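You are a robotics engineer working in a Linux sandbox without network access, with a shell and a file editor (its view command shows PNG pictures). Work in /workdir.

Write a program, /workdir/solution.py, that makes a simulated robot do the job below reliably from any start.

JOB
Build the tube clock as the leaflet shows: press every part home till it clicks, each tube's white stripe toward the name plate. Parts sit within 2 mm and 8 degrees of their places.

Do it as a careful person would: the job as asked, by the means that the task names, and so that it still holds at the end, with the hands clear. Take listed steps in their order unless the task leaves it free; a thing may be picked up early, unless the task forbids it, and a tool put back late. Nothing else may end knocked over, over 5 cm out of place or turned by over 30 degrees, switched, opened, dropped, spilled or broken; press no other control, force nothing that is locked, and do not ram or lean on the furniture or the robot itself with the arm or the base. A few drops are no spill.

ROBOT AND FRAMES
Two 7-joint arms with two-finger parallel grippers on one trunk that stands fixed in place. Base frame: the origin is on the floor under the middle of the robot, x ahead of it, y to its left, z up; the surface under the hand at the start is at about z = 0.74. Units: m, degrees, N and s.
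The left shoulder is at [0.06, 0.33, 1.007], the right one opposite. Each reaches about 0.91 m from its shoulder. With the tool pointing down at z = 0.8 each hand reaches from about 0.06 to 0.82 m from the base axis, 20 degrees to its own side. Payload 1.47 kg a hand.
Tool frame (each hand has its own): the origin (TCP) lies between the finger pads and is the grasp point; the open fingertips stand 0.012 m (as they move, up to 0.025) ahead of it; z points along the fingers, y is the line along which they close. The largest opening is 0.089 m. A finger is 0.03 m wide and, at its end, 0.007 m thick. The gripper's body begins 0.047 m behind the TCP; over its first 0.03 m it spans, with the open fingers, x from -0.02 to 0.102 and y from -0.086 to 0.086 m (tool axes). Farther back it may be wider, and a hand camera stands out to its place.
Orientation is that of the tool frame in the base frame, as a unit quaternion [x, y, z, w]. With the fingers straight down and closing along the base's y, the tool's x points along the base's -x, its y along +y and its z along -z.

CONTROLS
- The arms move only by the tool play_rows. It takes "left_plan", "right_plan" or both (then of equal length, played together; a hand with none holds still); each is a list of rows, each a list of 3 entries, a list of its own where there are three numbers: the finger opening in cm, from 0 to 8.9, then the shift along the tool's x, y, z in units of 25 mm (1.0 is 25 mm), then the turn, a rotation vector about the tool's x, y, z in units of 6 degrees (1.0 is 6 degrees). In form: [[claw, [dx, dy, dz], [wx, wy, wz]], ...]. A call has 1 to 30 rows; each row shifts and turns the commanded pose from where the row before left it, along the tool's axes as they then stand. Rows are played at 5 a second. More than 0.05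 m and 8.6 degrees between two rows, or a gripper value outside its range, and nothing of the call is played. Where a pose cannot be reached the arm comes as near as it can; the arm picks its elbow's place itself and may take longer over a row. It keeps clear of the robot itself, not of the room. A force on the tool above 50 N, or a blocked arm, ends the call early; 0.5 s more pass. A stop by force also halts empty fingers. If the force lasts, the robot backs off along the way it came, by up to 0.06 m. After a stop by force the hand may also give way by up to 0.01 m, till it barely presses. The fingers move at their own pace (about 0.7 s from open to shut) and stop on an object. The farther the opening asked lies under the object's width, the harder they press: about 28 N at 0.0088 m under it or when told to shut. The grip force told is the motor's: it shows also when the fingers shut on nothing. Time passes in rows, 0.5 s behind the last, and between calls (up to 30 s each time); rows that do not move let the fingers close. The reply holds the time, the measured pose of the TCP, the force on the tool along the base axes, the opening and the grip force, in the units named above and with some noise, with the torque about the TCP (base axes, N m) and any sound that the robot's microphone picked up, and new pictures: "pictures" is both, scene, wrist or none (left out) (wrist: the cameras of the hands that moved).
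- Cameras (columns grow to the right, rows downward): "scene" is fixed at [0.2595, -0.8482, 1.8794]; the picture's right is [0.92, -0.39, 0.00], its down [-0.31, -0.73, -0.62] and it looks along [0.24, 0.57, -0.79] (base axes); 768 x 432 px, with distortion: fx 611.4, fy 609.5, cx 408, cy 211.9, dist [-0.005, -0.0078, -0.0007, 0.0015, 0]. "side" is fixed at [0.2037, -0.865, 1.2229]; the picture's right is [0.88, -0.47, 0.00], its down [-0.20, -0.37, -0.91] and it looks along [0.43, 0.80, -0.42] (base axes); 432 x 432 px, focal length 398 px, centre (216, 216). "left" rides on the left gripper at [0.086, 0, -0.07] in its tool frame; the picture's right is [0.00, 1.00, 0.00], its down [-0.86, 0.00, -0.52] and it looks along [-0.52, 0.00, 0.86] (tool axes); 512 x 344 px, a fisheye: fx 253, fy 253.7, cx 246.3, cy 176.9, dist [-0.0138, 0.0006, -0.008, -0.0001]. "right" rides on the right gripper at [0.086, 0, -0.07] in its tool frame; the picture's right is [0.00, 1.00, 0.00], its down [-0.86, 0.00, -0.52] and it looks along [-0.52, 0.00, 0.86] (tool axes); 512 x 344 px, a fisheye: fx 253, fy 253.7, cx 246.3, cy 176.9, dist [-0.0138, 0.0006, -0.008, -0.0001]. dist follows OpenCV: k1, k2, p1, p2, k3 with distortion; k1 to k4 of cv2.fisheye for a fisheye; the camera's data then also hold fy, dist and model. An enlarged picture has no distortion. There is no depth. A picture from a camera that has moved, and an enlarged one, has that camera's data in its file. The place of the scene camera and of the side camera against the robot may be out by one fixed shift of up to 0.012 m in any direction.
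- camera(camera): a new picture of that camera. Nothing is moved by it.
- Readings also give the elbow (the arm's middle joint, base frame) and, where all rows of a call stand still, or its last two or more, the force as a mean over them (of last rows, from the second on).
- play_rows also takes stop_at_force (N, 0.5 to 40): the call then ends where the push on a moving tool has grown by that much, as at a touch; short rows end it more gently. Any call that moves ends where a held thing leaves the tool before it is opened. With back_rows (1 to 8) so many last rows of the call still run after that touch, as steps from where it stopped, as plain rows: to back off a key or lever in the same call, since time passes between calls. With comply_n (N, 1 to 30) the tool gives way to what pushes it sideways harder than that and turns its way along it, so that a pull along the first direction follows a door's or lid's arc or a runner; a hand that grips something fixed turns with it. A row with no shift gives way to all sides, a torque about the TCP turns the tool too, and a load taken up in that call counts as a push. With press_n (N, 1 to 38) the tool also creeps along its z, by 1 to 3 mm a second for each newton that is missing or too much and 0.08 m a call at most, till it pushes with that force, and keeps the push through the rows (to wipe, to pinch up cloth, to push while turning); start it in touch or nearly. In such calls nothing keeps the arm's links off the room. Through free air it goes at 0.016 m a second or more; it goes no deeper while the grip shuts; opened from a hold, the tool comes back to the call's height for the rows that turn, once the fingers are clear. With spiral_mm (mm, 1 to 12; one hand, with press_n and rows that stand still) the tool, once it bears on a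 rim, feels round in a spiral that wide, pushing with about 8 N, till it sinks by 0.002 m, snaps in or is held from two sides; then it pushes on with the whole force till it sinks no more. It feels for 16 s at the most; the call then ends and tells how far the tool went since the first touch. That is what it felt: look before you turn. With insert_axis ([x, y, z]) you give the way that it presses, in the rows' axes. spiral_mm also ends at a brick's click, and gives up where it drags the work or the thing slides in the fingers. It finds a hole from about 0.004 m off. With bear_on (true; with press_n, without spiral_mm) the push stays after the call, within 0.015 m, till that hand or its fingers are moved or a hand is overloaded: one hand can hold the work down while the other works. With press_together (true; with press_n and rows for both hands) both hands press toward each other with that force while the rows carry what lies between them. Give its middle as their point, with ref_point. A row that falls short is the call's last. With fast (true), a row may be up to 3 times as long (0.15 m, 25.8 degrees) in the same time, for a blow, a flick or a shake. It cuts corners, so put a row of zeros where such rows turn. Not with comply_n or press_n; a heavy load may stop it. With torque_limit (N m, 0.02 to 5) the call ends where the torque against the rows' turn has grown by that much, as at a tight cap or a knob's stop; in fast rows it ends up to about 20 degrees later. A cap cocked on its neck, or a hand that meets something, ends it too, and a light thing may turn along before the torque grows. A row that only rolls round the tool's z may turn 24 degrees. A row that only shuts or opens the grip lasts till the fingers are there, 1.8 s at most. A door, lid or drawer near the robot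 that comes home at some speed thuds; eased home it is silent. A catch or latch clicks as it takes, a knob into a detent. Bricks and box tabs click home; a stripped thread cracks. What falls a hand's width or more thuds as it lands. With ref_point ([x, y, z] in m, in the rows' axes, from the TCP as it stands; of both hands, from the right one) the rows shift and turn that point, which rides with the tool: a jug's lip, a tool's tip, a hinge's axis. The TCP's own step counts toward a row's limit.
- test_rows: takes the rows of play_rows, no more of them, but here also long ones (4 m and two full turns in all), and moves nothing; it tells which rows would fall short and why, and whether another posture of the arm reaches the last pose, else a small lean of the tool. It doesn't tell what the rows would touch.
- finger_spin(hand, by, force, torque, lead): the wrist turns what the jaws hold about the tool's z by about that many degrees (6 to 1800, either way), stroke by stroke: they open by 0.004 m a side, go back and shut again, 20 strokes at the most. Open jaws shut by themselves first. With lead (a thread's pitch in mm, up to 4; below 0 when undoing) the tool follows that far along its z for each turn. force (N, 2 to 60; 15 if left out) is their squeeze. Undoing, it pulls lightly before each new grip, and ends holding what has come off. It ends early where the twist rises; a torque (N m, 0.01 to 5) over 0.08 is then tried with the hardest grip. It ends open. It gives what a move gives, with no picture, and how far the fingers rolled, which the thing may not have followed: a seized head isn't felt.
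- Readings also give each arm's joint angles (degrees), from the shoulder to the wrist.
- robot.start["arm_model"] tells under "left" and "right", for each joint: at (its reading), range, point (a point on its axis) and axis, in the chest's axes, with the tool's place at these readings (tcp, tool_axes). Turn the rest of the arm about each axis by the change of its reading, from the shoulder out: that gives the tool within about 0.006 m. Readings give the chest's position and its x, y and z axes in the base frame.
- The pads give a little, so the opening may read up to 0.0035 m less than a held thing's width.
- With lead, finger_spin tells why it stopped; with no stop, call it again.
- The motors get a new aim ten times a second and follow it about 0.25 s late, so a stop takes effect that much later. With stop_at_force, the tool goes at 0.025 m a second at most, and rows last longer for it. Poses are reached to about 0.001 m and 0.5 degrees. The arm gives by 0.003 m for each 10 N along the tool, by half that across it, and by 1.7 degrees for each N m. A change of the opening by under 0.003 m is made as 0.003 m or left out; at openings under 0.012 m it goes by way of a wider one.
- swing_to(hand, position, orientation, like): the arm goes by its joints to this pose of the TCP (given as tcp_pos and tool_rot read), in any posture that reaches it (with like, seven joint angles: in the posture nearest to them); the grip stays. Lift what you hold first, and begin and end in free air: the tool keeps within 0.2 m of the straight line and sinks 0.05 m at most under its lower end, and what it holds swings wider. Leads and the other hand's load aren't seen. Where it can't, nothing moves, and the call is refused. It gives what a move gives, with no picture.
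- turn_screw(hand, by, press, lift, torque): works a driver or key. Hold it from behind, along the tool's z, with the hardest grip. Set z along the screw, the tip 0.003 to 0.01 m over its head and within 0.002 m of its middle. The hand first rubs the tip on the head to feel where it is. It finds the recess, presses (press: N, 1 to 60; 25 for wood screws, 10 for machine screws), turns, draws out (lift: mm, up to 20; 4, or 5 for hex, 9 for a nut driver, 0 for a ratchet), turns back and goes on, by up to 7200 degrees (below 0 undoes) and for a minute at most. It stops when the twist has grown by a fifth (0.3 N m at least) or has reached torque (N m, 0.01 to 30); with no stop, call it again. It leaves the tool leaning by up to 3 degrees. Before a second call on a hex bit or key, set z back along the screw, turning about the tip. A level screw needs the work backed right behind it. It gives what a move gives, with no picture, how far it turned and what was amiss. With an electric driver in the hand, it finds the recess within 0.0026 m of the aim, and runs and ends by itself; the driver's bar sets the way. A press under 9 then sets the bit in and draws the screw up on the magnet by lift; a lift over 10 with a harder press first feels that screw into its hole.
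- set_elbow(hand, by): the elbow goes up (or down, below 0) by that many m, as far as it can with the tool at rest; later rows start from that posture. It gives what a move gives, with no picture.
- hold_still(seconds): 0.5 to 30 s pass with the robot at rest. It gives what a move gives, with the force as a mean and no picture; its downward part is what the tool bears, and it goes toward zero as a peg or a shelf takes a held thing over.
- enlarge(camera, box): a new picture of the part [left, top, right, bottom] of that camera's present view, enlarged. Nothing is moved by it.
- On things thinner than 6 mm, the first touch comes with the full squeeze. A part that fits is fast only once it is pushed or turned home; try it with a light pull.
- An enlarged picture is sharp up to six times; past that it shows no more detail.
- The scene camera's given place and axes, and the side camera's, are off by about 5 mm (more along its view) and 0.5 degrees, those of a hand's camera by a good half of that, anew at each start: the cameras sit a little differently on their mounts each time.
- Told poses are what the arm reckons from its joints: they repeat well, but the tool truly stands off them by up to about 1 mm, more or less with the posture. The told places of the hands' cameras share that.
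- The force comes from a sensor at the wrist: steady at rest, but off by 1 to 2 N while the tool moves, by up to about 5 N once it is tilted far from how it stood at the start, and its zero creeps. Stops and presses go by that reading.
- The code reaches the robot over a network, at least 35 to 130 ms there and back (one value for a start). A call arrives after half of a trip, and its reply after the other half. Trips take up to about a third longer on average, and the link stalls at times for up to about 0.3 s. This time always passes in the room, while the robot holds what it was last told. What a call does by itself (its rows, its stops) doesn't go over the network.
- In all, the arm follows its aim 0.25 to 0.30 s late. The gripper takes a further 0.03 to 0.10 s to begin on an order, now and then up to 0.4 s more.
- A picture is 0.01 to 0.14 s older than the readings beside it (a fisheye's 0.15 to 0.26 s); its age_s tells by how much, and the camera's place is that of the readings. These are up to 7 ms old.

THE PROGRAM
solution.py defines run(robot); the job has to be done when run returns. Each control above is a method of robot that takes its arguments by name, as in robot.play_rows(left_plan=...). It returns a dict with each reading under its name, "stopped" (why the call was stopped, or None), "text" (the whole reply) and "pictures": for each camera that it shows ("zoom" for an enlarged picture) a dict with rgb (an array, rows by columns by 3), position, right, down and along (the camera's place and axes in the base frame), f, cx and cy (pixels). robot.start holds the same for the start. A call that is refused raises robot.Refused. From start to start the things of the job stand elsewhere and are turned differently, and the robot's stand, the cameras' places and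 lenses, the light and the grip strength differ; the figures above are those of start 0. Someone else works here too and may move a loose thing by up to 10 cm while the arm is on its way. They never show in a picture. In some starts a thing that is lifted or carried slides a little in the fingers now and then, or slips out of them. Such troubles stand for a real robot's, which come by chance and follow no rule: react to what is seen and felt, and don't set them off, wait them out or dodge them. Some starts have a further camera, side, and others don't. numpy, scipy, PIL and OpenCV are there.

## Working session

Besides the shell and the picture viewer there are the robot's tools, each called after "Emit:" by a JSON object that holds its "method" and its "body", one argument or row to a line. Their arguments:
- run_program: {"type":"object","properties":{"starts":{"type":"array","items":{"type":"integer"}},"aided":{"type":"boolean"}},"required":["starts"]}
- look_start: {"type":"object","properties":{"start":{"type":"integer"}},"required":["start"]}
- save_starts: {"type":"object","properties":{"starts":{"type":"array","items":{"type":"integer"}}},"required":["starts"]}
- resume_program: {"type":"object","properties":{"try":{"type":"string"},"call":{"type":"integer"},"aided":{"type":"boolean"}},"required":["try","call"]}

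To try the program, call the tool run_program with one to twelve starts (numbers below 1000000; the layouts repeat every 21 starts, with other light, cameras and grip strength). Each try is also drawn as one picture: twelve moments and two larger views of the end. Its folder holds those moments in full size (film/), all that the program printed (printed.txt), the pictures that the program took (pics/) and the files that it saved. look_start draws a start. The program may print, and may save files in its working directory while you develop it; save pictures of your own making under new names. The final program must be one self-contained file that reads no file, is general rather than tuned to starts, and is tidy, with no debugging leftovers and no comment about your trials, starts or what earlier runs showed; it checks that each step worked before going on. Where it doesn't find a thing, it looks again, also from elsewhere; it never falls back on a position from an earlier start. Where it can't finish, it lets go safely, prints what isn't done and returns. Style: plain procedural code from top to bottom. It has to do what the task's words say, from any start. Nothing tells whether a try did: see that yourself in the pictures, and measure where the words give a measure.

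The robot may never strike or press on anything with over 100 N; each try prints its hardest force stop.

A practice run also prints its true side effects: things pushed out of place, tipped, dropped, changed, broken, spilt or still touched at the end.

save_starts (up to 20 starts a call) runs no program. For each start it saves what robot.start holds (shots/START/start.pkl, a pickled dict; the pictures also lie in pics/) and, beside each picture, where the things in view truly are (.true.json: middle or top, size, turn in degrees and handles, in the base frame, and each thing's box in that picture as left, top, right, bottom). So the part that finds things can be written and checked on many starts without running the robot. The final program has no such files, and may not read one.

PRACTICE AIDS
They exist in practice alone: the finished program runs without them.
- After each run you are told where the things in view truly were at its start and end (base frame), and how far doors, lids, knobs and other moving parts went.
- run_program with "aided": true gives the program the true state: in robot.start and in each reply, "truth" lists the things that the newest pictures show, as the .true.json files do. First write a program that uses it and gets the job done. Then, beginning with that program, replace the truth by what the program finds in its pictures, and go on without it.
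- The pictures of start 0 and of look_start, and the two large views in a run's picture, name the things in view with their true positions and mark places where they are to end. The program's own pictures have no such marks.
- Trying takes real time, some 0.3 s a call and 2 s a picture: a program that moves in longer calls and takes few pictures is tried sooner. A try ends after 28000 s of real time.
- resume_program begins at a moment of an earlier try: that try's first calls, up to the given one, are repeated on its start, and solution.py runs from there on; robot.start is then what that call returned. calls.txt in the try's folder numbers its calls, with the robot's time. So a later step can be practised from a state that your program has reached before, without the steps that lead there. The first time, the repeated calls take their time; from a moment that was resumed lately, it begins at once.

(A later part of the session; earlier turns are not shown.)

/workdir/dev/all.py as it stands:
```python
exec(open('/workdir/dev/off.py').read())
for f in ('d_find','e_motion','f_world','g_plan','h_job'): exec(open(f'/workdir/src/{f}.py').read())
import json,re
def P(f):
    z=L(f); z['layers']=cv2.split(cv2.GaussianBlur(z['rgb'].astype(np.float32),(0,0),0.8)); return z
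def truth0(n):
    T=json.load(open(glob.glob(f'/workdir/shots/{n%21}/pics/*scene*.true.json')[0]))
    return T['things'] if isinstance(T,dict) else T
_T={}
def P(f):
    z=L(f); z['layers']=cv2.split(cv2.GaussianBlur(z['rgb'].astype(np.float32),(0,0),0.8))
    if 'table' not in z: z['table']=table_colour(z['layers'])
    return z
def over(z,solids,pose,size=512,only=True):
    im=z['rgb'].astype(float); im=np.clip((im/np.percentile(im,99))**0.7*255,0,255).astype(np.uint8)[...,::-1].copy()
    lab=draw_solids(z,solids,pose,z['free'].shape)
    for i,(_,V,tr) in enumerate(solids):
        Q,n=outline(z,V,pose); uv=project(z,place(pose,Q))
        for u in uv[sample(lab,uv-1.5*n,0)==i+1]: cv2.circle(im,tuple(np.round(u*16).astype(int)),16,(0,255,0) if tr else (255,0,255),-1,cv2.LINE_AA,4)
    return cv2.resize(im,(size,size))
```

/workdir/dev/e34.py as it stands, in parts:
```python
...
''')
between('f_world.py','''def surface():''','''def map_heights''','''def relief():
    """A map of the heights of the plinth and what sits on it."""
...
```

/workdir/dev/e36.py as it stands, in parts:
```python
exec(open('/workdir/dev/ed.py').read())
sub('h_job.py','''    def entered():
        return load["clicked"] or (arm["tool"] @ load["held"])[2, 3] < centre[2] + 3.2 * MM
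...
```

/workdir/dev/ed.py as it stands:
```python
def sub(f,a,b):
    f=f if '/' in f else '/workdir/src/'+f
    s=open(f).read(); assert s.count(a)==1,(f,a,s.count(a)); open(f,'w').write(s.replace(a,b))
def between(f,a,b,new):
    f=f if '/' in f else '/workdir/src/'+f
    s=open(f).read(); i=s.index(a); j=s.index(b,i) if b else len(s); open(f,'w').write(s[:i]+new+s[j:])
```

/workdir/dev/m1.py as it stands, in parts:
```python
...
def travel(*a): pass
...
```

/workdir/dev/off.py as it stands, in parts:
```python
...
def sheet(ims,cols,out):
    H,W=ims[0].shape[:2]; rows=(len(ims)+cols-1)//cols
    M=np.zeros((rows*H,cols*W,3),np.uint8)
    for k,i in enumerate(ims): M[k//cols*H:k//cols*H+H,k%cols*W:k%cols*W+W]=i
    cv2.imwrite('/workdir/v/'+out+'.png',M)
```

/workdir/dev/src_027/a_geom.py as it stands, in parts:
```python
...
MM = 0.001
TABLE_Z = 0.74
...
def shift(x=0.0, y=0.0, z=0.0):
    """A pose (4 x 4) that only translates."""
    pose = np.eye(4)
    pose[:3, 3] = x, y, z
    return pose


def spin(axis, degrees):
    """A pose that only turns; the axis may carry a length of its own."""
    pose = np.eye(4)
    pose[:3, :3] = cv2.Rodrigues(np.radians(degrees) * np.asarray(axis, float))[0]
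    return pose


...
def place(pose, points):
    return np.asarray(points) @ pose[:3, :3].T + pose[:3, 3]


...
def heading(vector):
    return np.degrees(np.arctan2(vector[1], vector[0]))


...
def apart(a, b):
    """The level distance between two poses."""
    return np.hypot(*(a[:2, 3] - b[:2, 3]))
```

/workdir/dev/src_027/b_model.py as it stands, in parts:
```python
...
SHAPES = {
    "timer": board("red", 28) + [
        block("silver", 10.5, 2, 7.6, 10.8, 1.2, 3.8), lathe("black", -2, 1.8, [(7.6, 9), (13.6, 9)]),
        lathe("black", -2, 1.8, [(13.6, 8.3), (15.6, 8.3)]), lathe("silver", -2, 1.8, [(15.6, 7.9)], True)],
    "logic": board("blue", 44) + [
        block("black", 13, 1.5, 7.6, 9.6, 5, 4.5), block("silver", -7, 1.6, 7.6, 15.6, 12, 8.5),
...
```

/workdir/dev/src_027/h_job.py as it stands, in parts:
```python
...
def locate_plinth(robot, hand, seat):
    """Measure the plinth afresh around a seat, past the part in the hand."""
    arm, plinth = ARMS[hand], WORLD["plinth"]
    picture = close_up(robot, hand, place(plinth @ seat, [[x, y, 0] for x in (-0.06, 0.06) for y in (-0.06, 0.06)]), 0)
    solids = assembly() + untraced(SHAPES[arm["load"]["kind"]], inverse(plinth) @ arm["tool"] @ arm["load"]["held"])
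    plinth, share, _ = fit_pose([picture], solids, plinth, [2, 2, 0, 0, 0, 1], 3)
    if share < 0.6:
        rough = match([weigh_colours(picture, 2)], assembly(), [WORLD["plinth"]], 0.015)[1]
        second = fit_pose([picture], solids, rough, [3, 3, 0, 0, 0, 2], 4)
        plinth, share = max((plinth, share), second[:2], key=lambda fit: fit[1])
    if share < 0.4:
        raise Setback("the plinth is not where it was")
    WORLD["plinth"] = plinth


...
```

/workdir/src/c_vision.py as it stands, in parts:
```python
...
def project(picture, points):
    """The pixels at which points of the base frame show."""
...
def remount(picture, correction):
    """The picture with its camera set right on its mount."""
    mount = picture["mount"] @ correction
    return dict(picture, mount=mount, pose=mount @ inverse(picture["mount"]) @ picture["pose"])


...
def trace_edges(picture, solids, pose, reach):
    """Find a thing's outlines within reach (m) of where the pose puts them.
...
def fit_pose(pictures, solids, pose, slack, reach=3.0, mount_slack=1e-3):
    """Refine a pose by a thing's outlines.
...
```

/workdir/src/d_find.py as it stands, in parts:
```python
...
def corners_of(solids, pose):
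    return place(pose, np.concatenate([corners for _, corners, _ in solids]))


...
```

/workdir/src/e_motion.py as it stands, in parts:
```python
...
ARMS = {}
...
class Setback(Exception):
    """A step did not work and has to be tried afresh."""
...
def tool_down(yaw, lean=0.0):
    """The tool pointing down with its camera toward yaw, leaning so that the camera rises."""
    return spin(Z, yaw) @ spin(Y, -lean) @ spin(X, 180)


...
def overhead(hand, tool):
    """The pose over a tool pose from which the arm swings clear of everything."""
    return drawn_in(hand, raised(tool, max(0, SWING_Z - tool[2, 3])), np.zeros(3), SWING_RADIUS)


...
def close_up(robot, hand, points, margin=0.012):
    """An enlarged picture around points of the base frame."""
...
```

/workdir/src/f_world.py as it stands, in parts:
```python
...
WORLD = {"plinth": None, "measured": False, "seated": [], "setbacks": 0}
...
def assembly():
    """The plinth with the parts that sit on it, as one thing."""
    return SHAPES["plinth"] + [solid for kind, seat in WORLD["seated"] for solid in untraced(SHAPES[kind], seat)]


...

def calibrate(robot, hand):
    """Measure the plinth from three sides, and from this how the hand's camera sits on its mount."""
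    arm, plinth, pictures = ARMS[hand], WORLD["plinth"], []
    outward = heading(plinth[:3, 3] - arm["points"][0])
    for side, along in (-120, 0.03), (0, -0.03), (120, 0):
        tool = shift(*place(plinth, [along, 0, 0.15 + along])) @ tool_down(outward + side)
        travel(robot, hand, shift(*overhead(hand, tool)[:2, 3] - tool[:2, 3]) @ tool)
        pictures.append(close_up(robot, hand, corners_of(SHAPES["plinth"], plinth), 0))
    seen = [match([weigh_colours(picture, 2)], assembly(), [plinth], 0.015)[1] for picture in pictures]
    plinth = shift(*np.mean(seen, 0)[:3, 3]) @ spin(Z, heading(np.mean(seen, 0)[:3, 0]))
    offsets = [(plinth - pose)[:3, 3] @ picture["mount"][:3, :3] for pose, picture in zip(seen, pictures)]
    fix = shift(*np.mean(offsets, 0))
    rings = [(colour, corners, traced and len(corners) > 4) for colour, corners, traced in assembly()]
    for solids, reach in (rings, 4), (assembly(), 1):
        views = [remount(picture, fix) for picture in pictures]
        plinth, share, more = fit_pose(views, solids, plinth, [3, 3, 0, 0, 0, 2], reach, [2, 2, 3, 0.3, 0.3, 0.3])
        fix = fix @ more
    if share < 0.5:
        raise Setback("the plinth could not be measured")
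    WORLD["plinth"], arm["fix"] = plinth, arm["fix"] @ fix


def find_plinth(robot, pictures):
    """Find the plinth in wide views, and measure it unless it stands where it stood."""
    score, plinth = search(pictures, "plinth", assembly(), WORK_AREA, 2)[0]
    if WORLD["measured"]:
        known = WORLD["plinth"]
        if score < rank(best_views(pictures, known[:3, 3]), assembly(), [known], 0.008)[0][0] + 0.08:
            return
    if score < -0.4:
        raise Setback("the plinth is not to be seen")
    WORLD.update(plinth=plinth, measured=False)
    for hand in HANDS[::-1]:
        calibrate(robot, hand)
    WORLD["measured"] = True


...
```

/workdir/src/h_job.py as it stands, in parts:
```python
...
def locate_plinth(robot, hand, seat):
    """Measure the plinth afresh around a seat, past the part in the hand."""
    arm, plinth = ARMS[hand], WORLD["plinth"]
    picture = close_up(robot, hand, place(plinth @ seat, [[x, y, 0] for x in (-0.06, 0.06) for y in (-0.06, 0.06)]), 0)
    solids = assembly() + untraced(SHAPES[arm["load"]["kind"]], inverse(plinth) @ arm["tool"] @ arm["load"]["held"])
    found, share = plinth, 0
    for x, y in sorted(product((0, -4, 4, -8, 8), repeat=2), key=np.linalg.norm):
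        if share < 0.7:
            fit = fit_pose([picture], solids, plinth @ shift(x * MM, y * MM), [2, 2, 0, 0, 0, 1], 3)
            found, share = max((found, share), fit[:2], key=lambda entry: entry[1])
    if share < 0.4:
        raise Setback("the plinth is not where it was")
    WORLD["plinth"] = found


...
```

View /workdir/v/a.png

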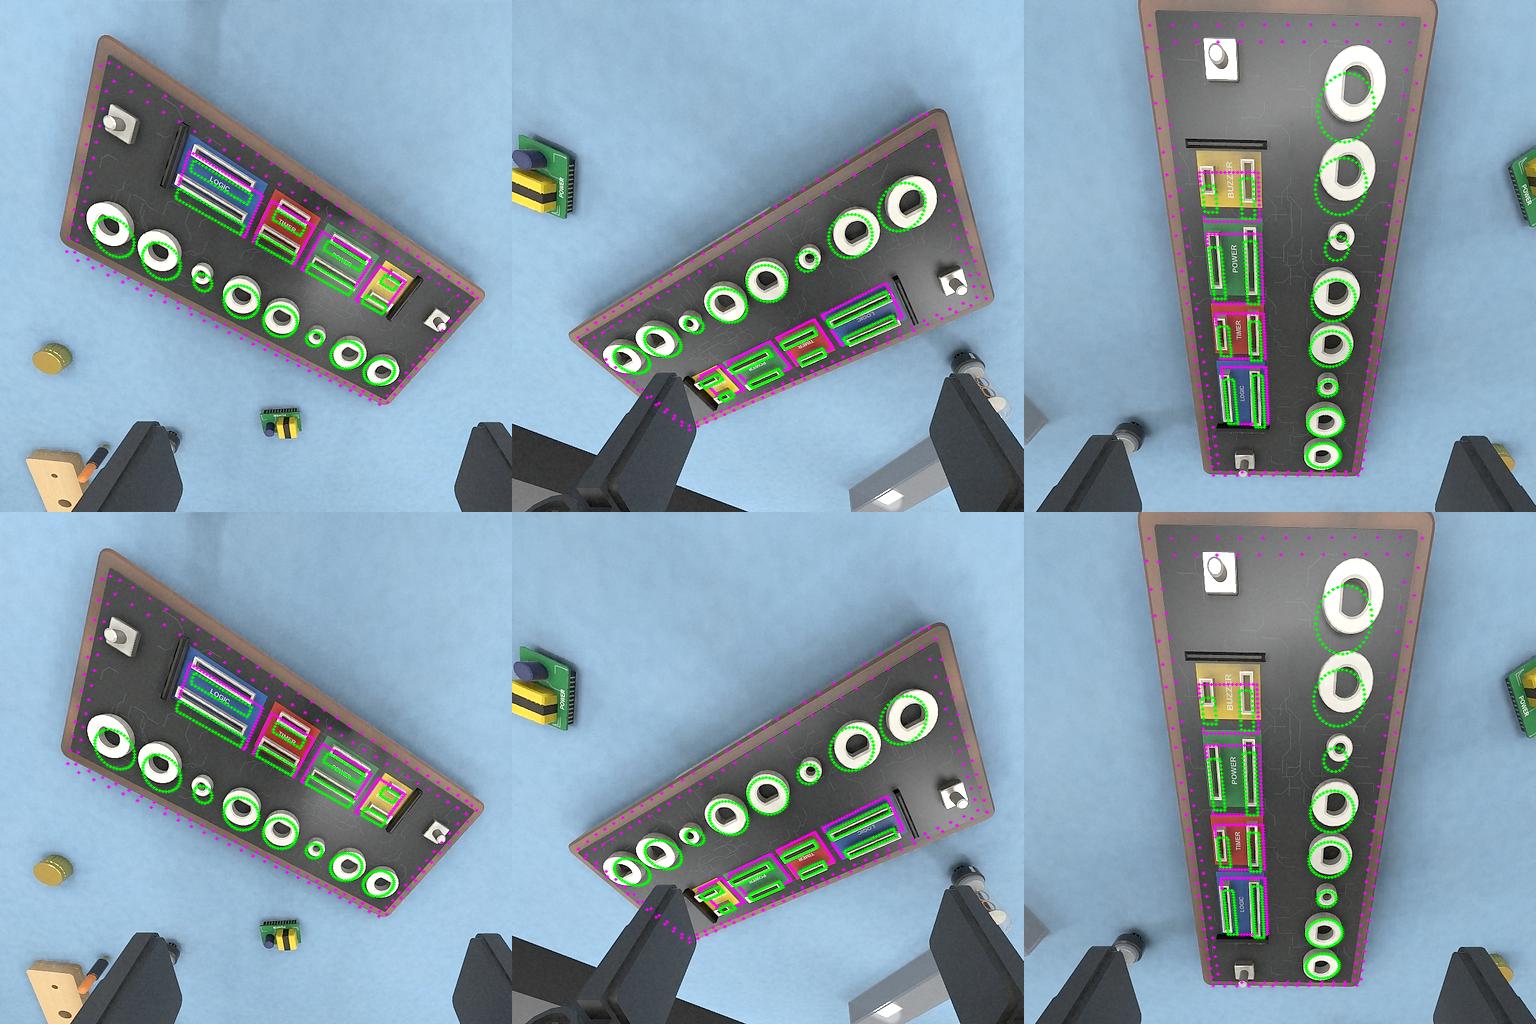

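```bash
cd /workdir; cat > dev/e37.py <<'E'
exec(open('/workdir/dev/ed.py').read())
between('f_world.py','''def calibrate(robot, hand):''','''def find_plinth''','''def fit_plinth(picture, solids, plinth, slack):
    """The plinth's pose in a picture, fitted from further and further off till it agrees; and the share that does."""
    best = plinth, 0
    for x, y in sorted(product((0, -4, 4, -8, 8, -12, 12), repeat=2), key=np.linalg.norm):
        if best[1] < 0.7:
            fit = fit_pose([picture], solids, plinth @ shift(x * MM, y * MM), slack)[:2]
            best = max(best, fit, key=lambda entry: entry[1])
    return best


def fit_mount(pictures, plinth):
    """From views of the plinth: its pose, the share of its outline that agrees and the correction of the camera."""
    rings = [(colour, corners, traced and len(corners) > 4) for colour, corners, traced in assembly()]
    seen = [fit_plinth(picture, rings, plinth, [4, 4, 4, 0, 0, 2])[0] for picture in pictures]
    plinth = shift(*np.mean(seen, 0)[:2, 3], TABLE_Z) @ spin(Z, heading(np.mean(seen, 0)[:3, 0]))
    offsets = [(plinth - pose)[:3, 3] @ picture["mount"][:3, :3] for pose, picture in zip(seen, pictures)]
    fix = shift(*np.mean(offsets, 0))
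    for solids, reach in (rings, 3), (assembly(), 1):
        views = [remount(picture, fix) for picture in pictures]
        plinth, share, more = fit_pose(views, solids, plinth, [3, 3, 0, 0, 0, 2], reach, [2, 2, 3, 0.3, 0.3, 0.3])
        fix = fix @ more
    return plinth, share, fix


def calibrate(robot, hand):
    """Measure the plinth from three sides, and from this how the hand's camera sits on its mount."""
    arm, plinth, pictures = ARMS[hand], WORLD["plinth"], []
    outward = heading(plinth[:3, 3] - arm["points"][0]) + (0, 25, -25)[WORLD["setbacks"] % 3]
    for side, along in (-120, 0.03), (0, -0.03), (120, 0):
        tool = shift(*place(plinth, [along, 0, 0.15 + along])) @ tool_down(outward + side)
        travel(robot, hand, shift(*overhead(hand, tool)[:2, 3] - tool[:2, 3]) @ tool)
        pictures.append(close_up(robot, hand, corners_of(SHAPES["plinth"], plinth), 0))
    plinth, share, fix = fit_mount(pictures, plinth)
    if share < 0.5:
        raise Setback("the plinth could not be measured")
    WORLD["plinth"], arm["fix"] = plinth, arm["fix"] @ fix


''')
between('h_job.py','''    found, share = plinth, 0
''','''    if share < 0.4:''','''    plinth, share = fit_plinth(picture, solids, plinth, [2, 2, 0, 0, 0, 1])
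''')
sub('h_job.py','''    WORLD["plinth"] = found
''','''    WORLD["plinth"] = plinth
''')
E
python3 dev/e37.py; cat > dev/y3.py <<'E'
exec(open('/workdir/dev/all.py').read())
_fp=fit_plinth; SH=[]
def fit_plinth(*a):
    r=_fp(*a); SH.append(r[1]); return r
for d in sorted(glob.glob('runs/02[3-9]_*')+glob.glob('runs/03*'))[int(sys.argv[1])::2]:
    fs=sorted(glob.glob(d+'/*_calibr_*.pkl'))[:6]; o=d[5:]
    for g in (fs[:3],fs[3:]):
        if len(g)<3: continue
        pictures=[P(f) for f in g]; p0=pictures[0]['plinth']; SH.clear(); t=time.time()
        plinth,share,fix=fit_mount(pictures,p0)
        o+=' | %s %.2f d%.0f %.0fs'%(' '.join('%.0f'%(10*s) for s in SH),share,1000*apart(plinth,p0),time.time()-t)
    print(o,flush=True)
E
(python3 dev/y3.py 0 > /tmp/a.txt & python3 dev/y3.py 1 > /tmp/b.txt; wait); paste /tmp/a.txt /tmp/b.txt | sed 's/_start/_/g'
```

```text
023_1 | 10 10 10 0.91 d2 0s | 10 10 10 0.95 d0 0s	023_12 | 9 8 7 0.64 d0 0s | 10 10 10 0.86 d0 0s
023_13 | 8 9 7 0.69 d3 0s | 10 10 10 0.95 d0 0s	023_4 | 10 10 10 0.93 d4 0s | 10 10 10 0.91 d0 1s
023_7 | 9 10 10 0.94 d1 1s | 10 10 10 0.90 d1 0s	023_9 | 8 8 8 0.63 d1 0s | 10 10 10 0.95 d1 0s
024_12 | 9 8 7 0.65 d0 2s | 10 10 10 0.86 d0 0s	024_13 | 8 8 8 0.67 d2 0s | 10 10 10 0.95 d0 0s
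024_3 | 10 10 8 0.94 d7 1s | 10 10 10 0.95 d0 0s	024_9 | 8 8 8 0.63 d3 0s | 10 10 10 0.95 d1 0s
025_12 | 9 8 7 0.64 d0 2s | 9 10 10 0.88 d0 0s	025_13 | 8 8 7 0.66 d3 0s | 10 10 10 0.95 d0 0s
025_3 | 10 10 10 0.94 d7 1s | 10 10 10 0.94 d0 0s	025_9 | 8 8 8 0.62 d2 0s | 10 10 10 0.95 d1 0s
026_12 | 9 8 7 0.65 d1 0s | 9 10 10 0.89 d0 0s	026_13 | 9 8 7 0.66 d2 0s | 10 10 10 0.94 d1 0s
026_3 | 7 10 10 0.93 d7 1s | 10 10 10 0.95 d0 0s	026_7 | 9 10 10 0.93 d1 0s | 10 10 10 0.86 d1 0s
027_12 | 9 8 7 0.67 d1 2s | 9 10 10 0.87 d0 0s	027_13 | 8 8 8 0.69 d2 0s | 10 10 10 0.95 d1 0s
027_3 | 10 10 10 0.91 d5 1s | 10 10 10 0.85 d1 0s	027_7 | 9 10 10 0.93 d1 0s | 10 10 10 0.89 d1 0s
028_14 | 10 10 10 0.92 d2 0s | 10 9 10 0.89 d1 0s	028_16 | 8 9 8 0.65 d4 0s | 9 10 10 0.95 d1 0s
028_17 | 10 10 9 0.71 d3 0s | 10 10 10 0.95 d2 0s	028_19 | 10 10 10 0.88 d1 0s | 10 10 10 0.98 d1 0s
028_24 | 9 9 8 0.73 d3 0s | 10 10 10 0.99 d1 0s	028_42 | 10 10 10 0.96 d2 0s | 10 10 10 0.89 d0 0s
028_44 | 9 9 7 0.75 d3 2s | 9 10 10 0.93 d0 0s	028_46 | 9 9 7 0.65 d2 0s | 10 10 10 0.90 d1 0s
028_47 | 10 10 10 0.94 d1 0s | 8 9 9 0.74 d0 0s	028_50 | 10 10 10 0.91 d4 0s | 9 10 10 0.89 d2 0s
028_52 | 9 9 8 0.67 d4 0s | 10 10 10 0.94 d1 0s	028_53 | 10 10 10 0.99 d4 1s | 9 9 10 0.91 d1 0s
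029_43 | 10 10 10 0.90 d4 0s | 10 9 10 0.95 d1 1s	029_44 | 9 9 7 0.72 d3 1s | 9 10 10 0.87 d0 1s
029_45 | 10 10 10 0.89 d2 0s | 10 10 10 0.94 d1 0s	029_47 | 10 10 10 0.93 d3 1s | 8 9 9 0.74 d0 0s
029_48 | 10 10 10 0.91 d2 0s | 10 10 10 0.89 d1 0s	029_49 | 8 8 8 0.78 d3 0s | 9 10 10 0.92 d2 0s
029_50 | 10 10 10 0.91 d4 0s | 9 10 10 0.90 d2 0s	029_51 | 10 10 10 0.94 d2 1s | 10 10 10 0.95 d2 1s
029_54 | 9 9 8 0.70 d2 0s | 10 10 10 0.90 d1 0s	029_55 | 10 10 10 0.95 d4 0s | 10 10 10 0.90 d1 0s
029_57 | 10 10 10 0.96 d2 0s | 10 10 10 0.92 d1 0s	029_60 | 9 10 10 0.94 d1 0s | 10 10 10 0.92 d0 0s
```

```bash
cd /workdir; cat > dev/y5.py <<'E'
exec(open('/workdir/dev/all.py').read())
ims=[]
for d,k in (('023_start9',0),('023_start9',3),('028_start16',0),('028_start46',0),('028_start17',0)):
    pictures=[P(f) for f in sorted(glob.glob(f'runs/{d}/*_calibr_*.pkl'))[k:k+3]]
    plinth,share,fix=fit_mount(pictures,pictures[0]['plinth'])
    rings = [(colour, corners, traced and len(corners) > 4) for colour, corners, traced in assembly()]
    strips = [(colour, corners, traced and len(corners) <= 4) for colour, corners, traced in assembly()]
    o=''
    for S in rings,strips:
        M=[];C=[]
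        for p in pictures:
            v=remount(p,fix); pts,pix,nrm,sc,con=trace_edges(v,S,plinth,0.8*MM)
            M.append(((project(v,place(plinth,pts))-pix)*nrm).sum(1)/sc/MM); C.append(con)
        M=np.concatenate(M);C=np.concatenate(C)
        o+=' | n%d med %.2f mad %.2f weak %.2f con %.0f'%(len(M),np.median(M),np.median(abs(M-np.median(M))),np.mean(C<1.9),np.median(C))
    print(d,k,'%.2f'%share,o)
    im=over(remount(pictures[0],fix),assembly(),plinth); c=project(remount(pictures[0],fix),place(plinth,[0,0,0.03])).astype(int)
    ims.append(cv2.resize(im[c[1]-75:c[1]+75,c[0]-75:c[0]+75],(450,450),interpolation=cv2.INTER_CUBIC))
sheet(ims[:3],3,'a')
E
python3 dev/y5.py
```

```text
023_start9 0 0.63  | n774 med -0.14 mad 0.16 weak 0.00 con 80 | n763 med -0.32 mad 0.28 weak 0.01 con 47
023_start9 3 0.95  | n774 med 0.01 mad 0.06 weak 0.00 con 122 | n768 med -0.06 mad 0.07 weak 0.00 con 84
028_start16 0 0.65  | n768 med -0.14 mad 0.16 weak 0.00 con 63 | n768 med -0.31 mad 0.24 weak 0.00 con 42
028_start46 0 0.65  | n714 med -0.16 mad 0.15 weak 0.00 con 71 | n768 med -0.25 mad 0.28 weak 0.00 con 42
028_start17 0 0.71  | n718 med -0.12 mad 0.11 weak 0.00 con 80 | n767 med -0.28 mad 0.22 weak 0.00 con 52
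```

View /workdir/v/a.png

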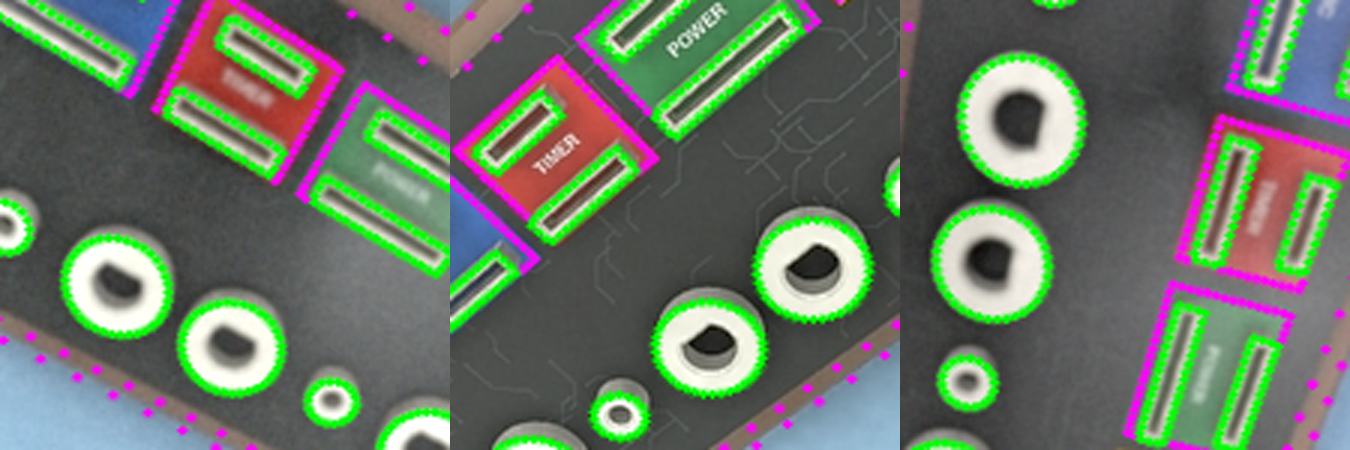

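```bash
cd /workdir; ls; wc -l src/*; cat dev/build.sh; cat dev/sum2.sh
```

```text
__pycache__
dev
pics
runs
shots
solution.py
src
start0
v
   68 src/a_geom.py
   71 src/b_model.py
  170 src/c_vision.py
  223 src/d_find.py
  225 src/e_motion.py
  155 src/f_world.py
  252 src/g_plan.py
  355 src/h_job.py
 1519 total
#!/bin/bash
cd /workdir; cat src/[a-h]_*.py > solution.py; for f in "$@"; do cat dev/$f.py >> solution.py; done; python3 -c "import ast;ast.parse(open('/workdir/solution.py').read())" && python3 -m pyflakes solution.py 2>/dev/null | grep -v "redefinition"; wc -l solution.py
#!/bin/bash
# troubles only: setbacks, failed pushes, judge's complaints
for d in /workdir/runs/$1_start*; do echo "## ${d##*/} $(tail -1 $d/calls.txt | cut -d' ' -f2) $(grep -h JUDGE $d/log.txt | grep -o 'BAD-[a-z]*([^)]*)\|[a-z]*?' | tr '\n' ' ')"; grep -h "!!!!!\|SKIP\|PUSH" $d/log.txt | grep -v snap | sed 's/(\([-0-9.]*,[-0-9.]*\))//g; s/  */ /g' | cut -c1-${2:-170}; done
```

```bash
cd /workdir; cat src/a_geom.py src/b_model.py src/c_vision.py
```

```text
from functools import cache
from itertools import islice, product

import cv2
import numpy as np
from scipy.ndimage import map_coordinates
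from scipy.spatial import ConvexHull
from scipy.spatial.transform import Rotation

MM = 0.001
TABLE_Z = 0.74
HANDS = ("left", "right")
OTHER = {"left": "right", "right": "left"}
X, Y, Z = np.eye(3)
RANDOM = np.random.default_rng(0)


# ---------------------------------------------------------------- poses

def shift(x=0.0, y=0.0, z=0.0):
    """A pose (4 x 4) that only translates."""
    pose = np.eye(4)
    pose[:3, 3] = x, y, z
    return pose


def spin(axis, degrees):
    """A pose that only turns; the axis may carry a length of its own."""
    pose = np.eye(4)
    pose[:3, :3] = cv2.Rodrigues(np.radians(degrees) * np.asarray(axis, float))[0]
    return pose


def turned_about(point, yaw):
    """A turn about the upright through a point."""
    return shift(*point) @ spin(Z, yaw) @ shift(*-point)


def inverse(pose):
    return np.linalg.inv(pose)


def place(pose, points):
    return np.asarray(points) @ pose[:3, :3].T + pose[:3, 3]


def turn_vector(pose):
    """The turn of a pose as a rotation vector in degrees."""
    return np.degrees(Rotation.from_matrix(pose[:3, :3]).as_rotvec())


def heading(vector):
    return np.degrees(np.arctan2(vector[1], vector[0]))


def wrap(degrees):
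    return (degrees + 180) % 360 - 180


def tilt_of(pose):
    return np.degrees(np.arccos(np.clip(pose[2, 2], -1, 1)))


def apart(a, b):
    """The level distance between two poses."""
    return np.hypot(*(a[:2, 3] - b[:2, 3]))


# ---------------------------------------------------------------- shapes
# A thing is a list of convex solids (colour, corners, traced), lowest first, given in mm
# from the middle of its foot. The outlines of the traced solids serve for measuring.

def block(colour, x, y, z0, z1, half_x, half_y, traced=False):
    corners = [[x + a * half_x, y + b * half_y, z] for z in {z0, z1} for a in (-1, 1) for b in (-1, 1)]
    return colour, np.array(corners) * MM, traced


def lathe(colour, x, y, profile, traced=False):
    """A round solid from its (height, radius) pairs."""
    angles = np.arange(32) * np.pi / 16
    corners = [[x + r * np.cos(a), y + r * np.sin(a), z] for z, r in profile for a in angles]
    return colour, np.array(corners) * MM, traced


def board(colour, length):
    return [block("black", 0, -9, 0, 6, length / 2 - 3, 1.3), block("black", 0, 9, 0, 6, length / 2 - 6, 1.3),
            block(colour, 0, 0, 6, 7.6, length / 2, 11.5), block(colour, 0, 0, 7.6, 7.6, length / 2, 11.5, True)]


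MODULES = {"timer": (-10, 28, "red"), "logic": (-54, 44, "blue"),
           "buzzer": (66, 20, "yellow"), "power": (30, 36, "green")}
TUBE_XS = (-101, -71, -15, 15, 71, 101)
LAMP_XS = (-43, 43)
KNOB_XS = (-108, 108)

SHAPES = {
    "timer": board("red", 28) + [
        block("silver", 10.5, 2, 7.6, 10.8, 1.2, 3.8), lathe("black", -2, 1.8, [(7.6, 9), (13.6, 9)]),
        lathe("black", -2, 1.8, [(13.6, 8.3), (15.6, 8.3)]), lathe("silver", -2, 1.8, [(15.6, 7.9)], True)],
    "logic": board("blue", 44) + [
        block("black", 13, 1.5, 7.6, 9.6, 5, 4.5), block("silver", -7, 1.6, 7.6, 15.6, 12, 8.5),
        block("silver", -7, 1.6, 15.5, 15.5, 11.6, 8.1, True)],
    "buzzer": board("yellow", 20) + [
        lathe("black", 0, 2, [(7.6, 8), (16.5, 8), (17.3, 7.2)], True), lathe("silver", 0, 2, [(17.3, 1.4)], True)],
    "power": board("green", 36) + [
        lathe("navy", 10, 2, [(7.6, 4.4), (18.3, 4.4)], True), block("yellow", -6, 1.5, 7.6, 18.1, 8.3, 8.2, True),
        block("black", -6, 1.5, 18.5, 18.5, 2.8, 8.3)],
    "hood": [block("smoke", 0, 0, 0, 26.3, 84.3, 20, True)],
    "knob": [lathe("gold", 0, 0, [(0, 10.45)], True), lathe("gold", 0, 0, [(0, 11), (15, 11)]),
             lathe("gold", 0, 0, [(15, 10.45)], True)],
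    "lamp": [lathe("brass", 0, 0, [(0, 2.3), (7, 2.3)]), lathe("black", 0, 0, [(6.8, 5.45), (25.3, 5.45)], True),
             lathe("orange", 0, 0, [(25.3, 4), (38.7, 4), (40.7, 3.46), (42.2, 2), (42.7, 0.5)], True)],
    "tube": [lathe("black", 0, 0, [(0, 6), (7.5, 6)]), lathe("black", 0, 0, [(7.6, 10.9), (16.3, 10.9)], True),
             lathe("glass", 0, 0, [(17, 9.3), (54, 9.3), (59, 5)]), lathe("beige", 0, 0, [(49, 7.6)], True)],
    "plinth": [block("brown", 0, 0, 0, 22, 129.5, 57), block("black", 0, 0, 23.6, 23.6, 124, 51.5)]
    + [block(colour, x, 27, 23.6, 23.6, length / 2 + 1, 14) for x, length, colour in MODULES.values()]
    + [block("white", x, y, 29.8, 29.8, length / 2 - short, 3.06, True)
       for x, length, _ in MODULES.values() for y, short in ((18, 1.28), (36, 4.28))]
    + [lathe("white", x, -26, [(30.2, 12 if x in TUBE_XS else 6)], True) for x in TUBE_XS + LAMP_XS],
}


def tip_reach(gap):
    """How far the fingertips stand ahead of the TCP at an opening."""
    return np.sqrt(0.055 ** 2 - ((gap - 0.019) / 2) ** 2) - 0.0296


def hand_solids(gap):
    """The gripper in its tool frame: both fingers with their knuckles, then palm, wrist and cameras."""
    half, tip = gap / 2 / MM, tip_reach(gap) / MM
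    solids = []
    for side in (-1, 1):
        solids += [block("hand", 0, side * (half + 3.5), tip - 12, tip, 15, 3.5),
                   block("hand", 0, side * (half + 7), tip - 47, tip - 12, 15.5, 7),
                   block("hand", 0, side * (34 + 0.7 * half), -70, tip - 47, 13, 24)]
    return solids + [block("hand", 0, 0, -90, -47, 24, 52), block("hand", 0, 0, -260, -90, 42, 50),
                     block("hand", 88, 0, -100, -60, 18, 15), block("hand", -48, 0, -125, -80, 14, 17)]


# ---------------------------------------------------------------- pictures

def project(picture, points):
    """The pixels at which points of the base frame show."""
    local = place(inverse(picture["pose"]), points)
    x, y, z = local[..., 0], local[..., 1], local[..., 2]
    if picture.get("model") == "fisheye":
        radius = np.maximum(np.hypot(x, y), 1e-9)
        angle = np.arctan2(radius, z)
        scale = angle * np.polyval(np.r_[picture["dist"][::-1], 1], angle ** 2) / radius
    else:
        scale = 1 / np.maximum(z, 1e-3)
    return np.stack([picture["cx"] + picture["f"] * x * scale,
                     picture["cy"] + picture.get("fy", picture["f"]) * y * scale], -1)


def camera_pose(picture):
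    pose = shift(*picture["position"])
    pose[:3, :3] = np.array([picture["right"], picture["down"], picture["along"]]).T
    return pose


def remount(picture, correction):
    """The picture with its camera set right on its mount."""
    mount = picture["mount"] @ correction
    return dict(picture, mount=mount, pose=mount @ inverse(picture["mount"]) @ picture["pose"])


def draw_solids(picture, solids, pose, size):
    """A map of which solid (counted from 1) shows at each pixel."""
    labels = np.zeros(size, np.uint8)
    from_below = (picture["pose"] - pose)[:3, 3] @ pose[:3, 2] < 0
    for number, (_, corners, _) in sorted(enumerate(solids, 1), reverse=bool(from_below)):
        hull = cv2.convexHull(project(picture, place(pose, corners)).astype(np.float32))
        cv2.fillConvexPoly(labels, np.round(hull * 16).astype(np.int32), number, shift=4)
    return labels


def outline(picture, corners, pose):
    """Points along a solid's outline as the camera sees it, with their outward directions."""
    pixels = project(picture, place(pose, corners))
    order = cv2.convexHull(pixels.astype(np.float32), returnPoints=False).ravel()
    ring = np.r_[order, order[0]]
    run = np.r_[0, np.cumsum(np.linalg.norm(np.diff(corners[ring], axis=0), axis=1))]
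    steps = np.linspace(0, run[-1], int(np.clip(run[-1] / (2 * MM), 16, 80)), endpoint=False) + 0.3 * MM
    points = np.stack([np.interp(steps, run, corners[ring, k]) for k in range(3)], 1)
    along = np.diff(pixels[ring], axis=0)[np.searchsorted(run, steps).clip(1, len(order)) - 1]
    return points, along[:, ::-1] * [1, -1] / np.maximum(np.linalg.norm(along, axis=1), 1e-9)[:, None]


def sample(image, pixels, order=1):
    """An image's values at pixels; 0 outside it."""
    return map_coordinates(image, [pixels[..., 1], pixels[..., 0]], order=order)


def trace_edges(picture, solids, pose, reach):
    """Find a thing's outlines within reach (m) of where the pose puts them.

    Gives the model's points, the pixels found for them, the outward directions, the pixels
    per metre and the edges' contrast."""
    labels = draw_solids(picture, solids, pose, picture["free"].shape)
    found = [(np.zeros((0, 3)), np.zeros((0, 2)), np.zeros((0, 2)), np.zeros(0), np.zeros(0))]
    for number, (colour, corners, traced) in enumerate(solids, 1):
        if not traced:
            continue
        points, normals = outline(picture, corners, pose)
        pixels = project(picture, place(pose, points))
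        scale = picture["f"] / np.linalg.norm(place(pose, corners.mean(0)) - picture["pose"][:3, 3])
        steps = np.arange(-1, 1.001, 0.5 / max(2.5, round(reach * scale))) * max(2.5, round(reach * scale))
        lines = pixels[:, None] + steps[:, None] * normals[:, None]
        seen = (sample(labels, pixels - 2 * normals, 0) == number) & (sample(labels, pixels + 2 * normals, 0) < number)
        seen &= sample(picture["free"], lines, 0).all(1)
        if not seen.any():
            continue
        points, normals, pixels, lines = points[seen], normals[seen], pixels[seen], lines[seen]
        across = normals[:, None, ::-1] * [1.5, -1.5]
        profiles = np.stack([sum(sample(layer, lines + k * across) for k in (-1, 0, 1)) / 3
                             for layer in picture["layers"]], -1)
        rim = np.stack([sample(layer, pixels - max(3, reach * scale / 2) * normals) for layer in picture["layers"]], -1)
        unlike = np.linalg.norm(profiles - (255 if colour == "white" else np.median(rim, 0)), axis=-1)
        rise = unlike[:, 2:] - unlike[:, :-2]
        rows, peak = np.arange(len(rise)), rise[:, 1:-1].argmax(1) + 1
        before, top, after = (rise[rows, peak + k] for k in (-1, 0, 1))
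        offset = steps[peak + 1] + 0.25 * (before - after) / np.minimum(before - 2 * top + after, -1e-6)
        contrast = top * (top >= before) * (top >= after)
        found.append((points, pixels + offset[:, None] * normals, normals, np.full(len(points), scale), contrast))
    return [np.concatenate(column) for column in zip(*found)]


def nudge(values):
    """A small motion from three shifts (mm) and three turns (degrees)."""
    return shift(*np.asarray(values[:3]) * MM) @ spin(values[3:6], 1)


def fit_pose(pictures, solids, pose, slack, reach=3.0, mount_slack=1e-3):
    """Refine a pose by a thing's outlines.

    slack tells how far it may be off in its own axes (three times mm, three times degrees).
    Gives the pose, the share of the outline that agrees and the correction of the camera."""
    slack = np.r_[np.maximum(slack, 1e-3), np.ones(6) * mount_slack]
    values, share = np.zeros(12), 0.0

    def corrected(values):
        return pose @ nudge(values[:6] * slack[:6]), [remount(p, nudge(values[6:] * slack[6:])) for p in pictures]

    def misses(values):
        now, views = corrected(values)
        return np.concatenate([((project(view, place(now, points)) - pixels) * normals).sum(1) / scale / MM
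                               for view, (points, pixels, normals, scale, _) in zip(views, edges)])

    for step in reach, max(0.6 * reach, 0.8), max(0.3 * reach, 0.8), 0.8, 0.6:
        now, views = corrected(values)
        edges = [trace_edges(view, solids, now, step * MM) for view in views]
        weight = np.clip((np.concatenate([edge[4] for edge in edges]) - 1) / 3, 0, 1)
        if weight.sum() < 8:
            return pose, 0.0, np.eye(4)
        miss = misses(values)
        slopes = np.stack([(misses(values + 0.01 * unit) - miss) / 0.01 for unit in np.eye(12)], 1)
        change = np.zeros(12)
        for width in np.geomspace(step, 0.25 * step, 8):
            trust = weight / (1 + ((miss + slopes @ change) / width) ** 2) ** 2 / (3 * width) ** 2
            change = -np.linalg.solve(slopes.T * trust @ slopes + np.eye(12), slopes.T * trust @ miss + values)
        values = values + change
        share = np.mean((np.abs(miss + slopes @ change) < 0.35) & (weight > 0.3))
    return corrected(values)[0], share, nudge(values[6:] * slack[6:])


def edge_map(picture):
    """Each pixel's edge as a complex number: its size tells how clear it is, its angle is twice its direction."""
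    smooth = [cv2.GaussianBlur(np.sqrt(layer), (0, 0), 1) for layer in picture["layers"]]
    slopes = [np.dstack(np.gradient(layer)) @ [1j, 1] for layer in smooth]
    energy = cv2.GaussianBlur(np.sum(np.abs(slopes) ** 2, 0), (0, 0), 4)
    return np.sum(np.square(slopes), 0) / (energy + 15 * np.median(energy) + 1e-6)


def learn_marks(picture, solids, pose):
    """The edges that an enlarged picture shows on a thing: their places in its frame and their directions."""
    edges, camera = edge_map(picture), inverse(pose) @ picture["pose"]
    rows, columns = np.nonzero((np.abs(edges) > 0.6) & (picture["free"] > 0))
    rays = np.stack([columns - picture["cx"], rows - picture["cy"], 0 * rows + picture["f"]], 1) @ camera[:3, :3].T
    rays /= np.linalg.norm(rays, axis=1)[:, None]
    depth = np.full(len(rays), np.inf)
    for colour, corners, _ in solids:
        faces = ConvexHull(np.r_[corners, corners - 0.2 * MM * Z]).equations
        slant = rays @ faces[:, :3].T
        crossing = (0.5 * MM - faces @ camera[:, 3]) / slant
        enter, leave = np.where(slant < 0, crossing, 0).max(1), np.where(slant > 0, crossing, 1).min(1)
        # What shows through glass is not part of the thing, and of the smoked hood only the rim is.
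        hit = (enter < leave) & (leave - enter < {"glass": 0, "smoke": 4 * MM}.get(colour, 1))
        depth[hit] = np.minimum(depth, enter + 0.6 * MM)[hit]
    kept = np.nonzero(depth < np.inf)[0]
    kept = kept[::len(kept) // 700 + 1]
    return camera[:3, 3] + depth[kept, None] * rays[kept], np.angle(edges[rows[kept], columns[kept]])


def follow_marks(picture, points, angles, frame, spread):
    """How marks have moved in a frame, as for nudge; spread tells what to expect. Also gives how clear they are."""
    edges, middle, scatter = edge_map(picture), np.zeros(6), np.diag(np.square(spread))
    for blur in 5, 4, 3, 2, 1.5, 1, 1, 1, 0.7, 0.7, 0.7, 0.7:
        tries = RANDOM.multivariate_normal(middle, scatter, 500)
        turns = Rotation.from_rotvec(np.radians(tries[:, 3:])).as_matrix()
        moved = points @ turns.transpose(0, 2, 1) + tries[:, None, :3] * MM
        pixels = project(picture, place(frame, moved)).astype(np.float32)
        scores = sum(cv2.remap(cv2.GaussianBlur(part, (0, 0), blur), pixels, None, cv2.INTER_LINEAR) @ wave / len(wave)
                     for part, wave in ((edges.real, np.cos(angles)), (edges.imag, np.sin(angles))))
        best = tries[np.argsort(0.003 * abs(scores.max()) * np.square(tries / spread).sum(1) - scores)[:40]]
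        middle, scatter = best.mean(0), 1.5 * np.cov(best.T)
    return middle, scores.max()
```

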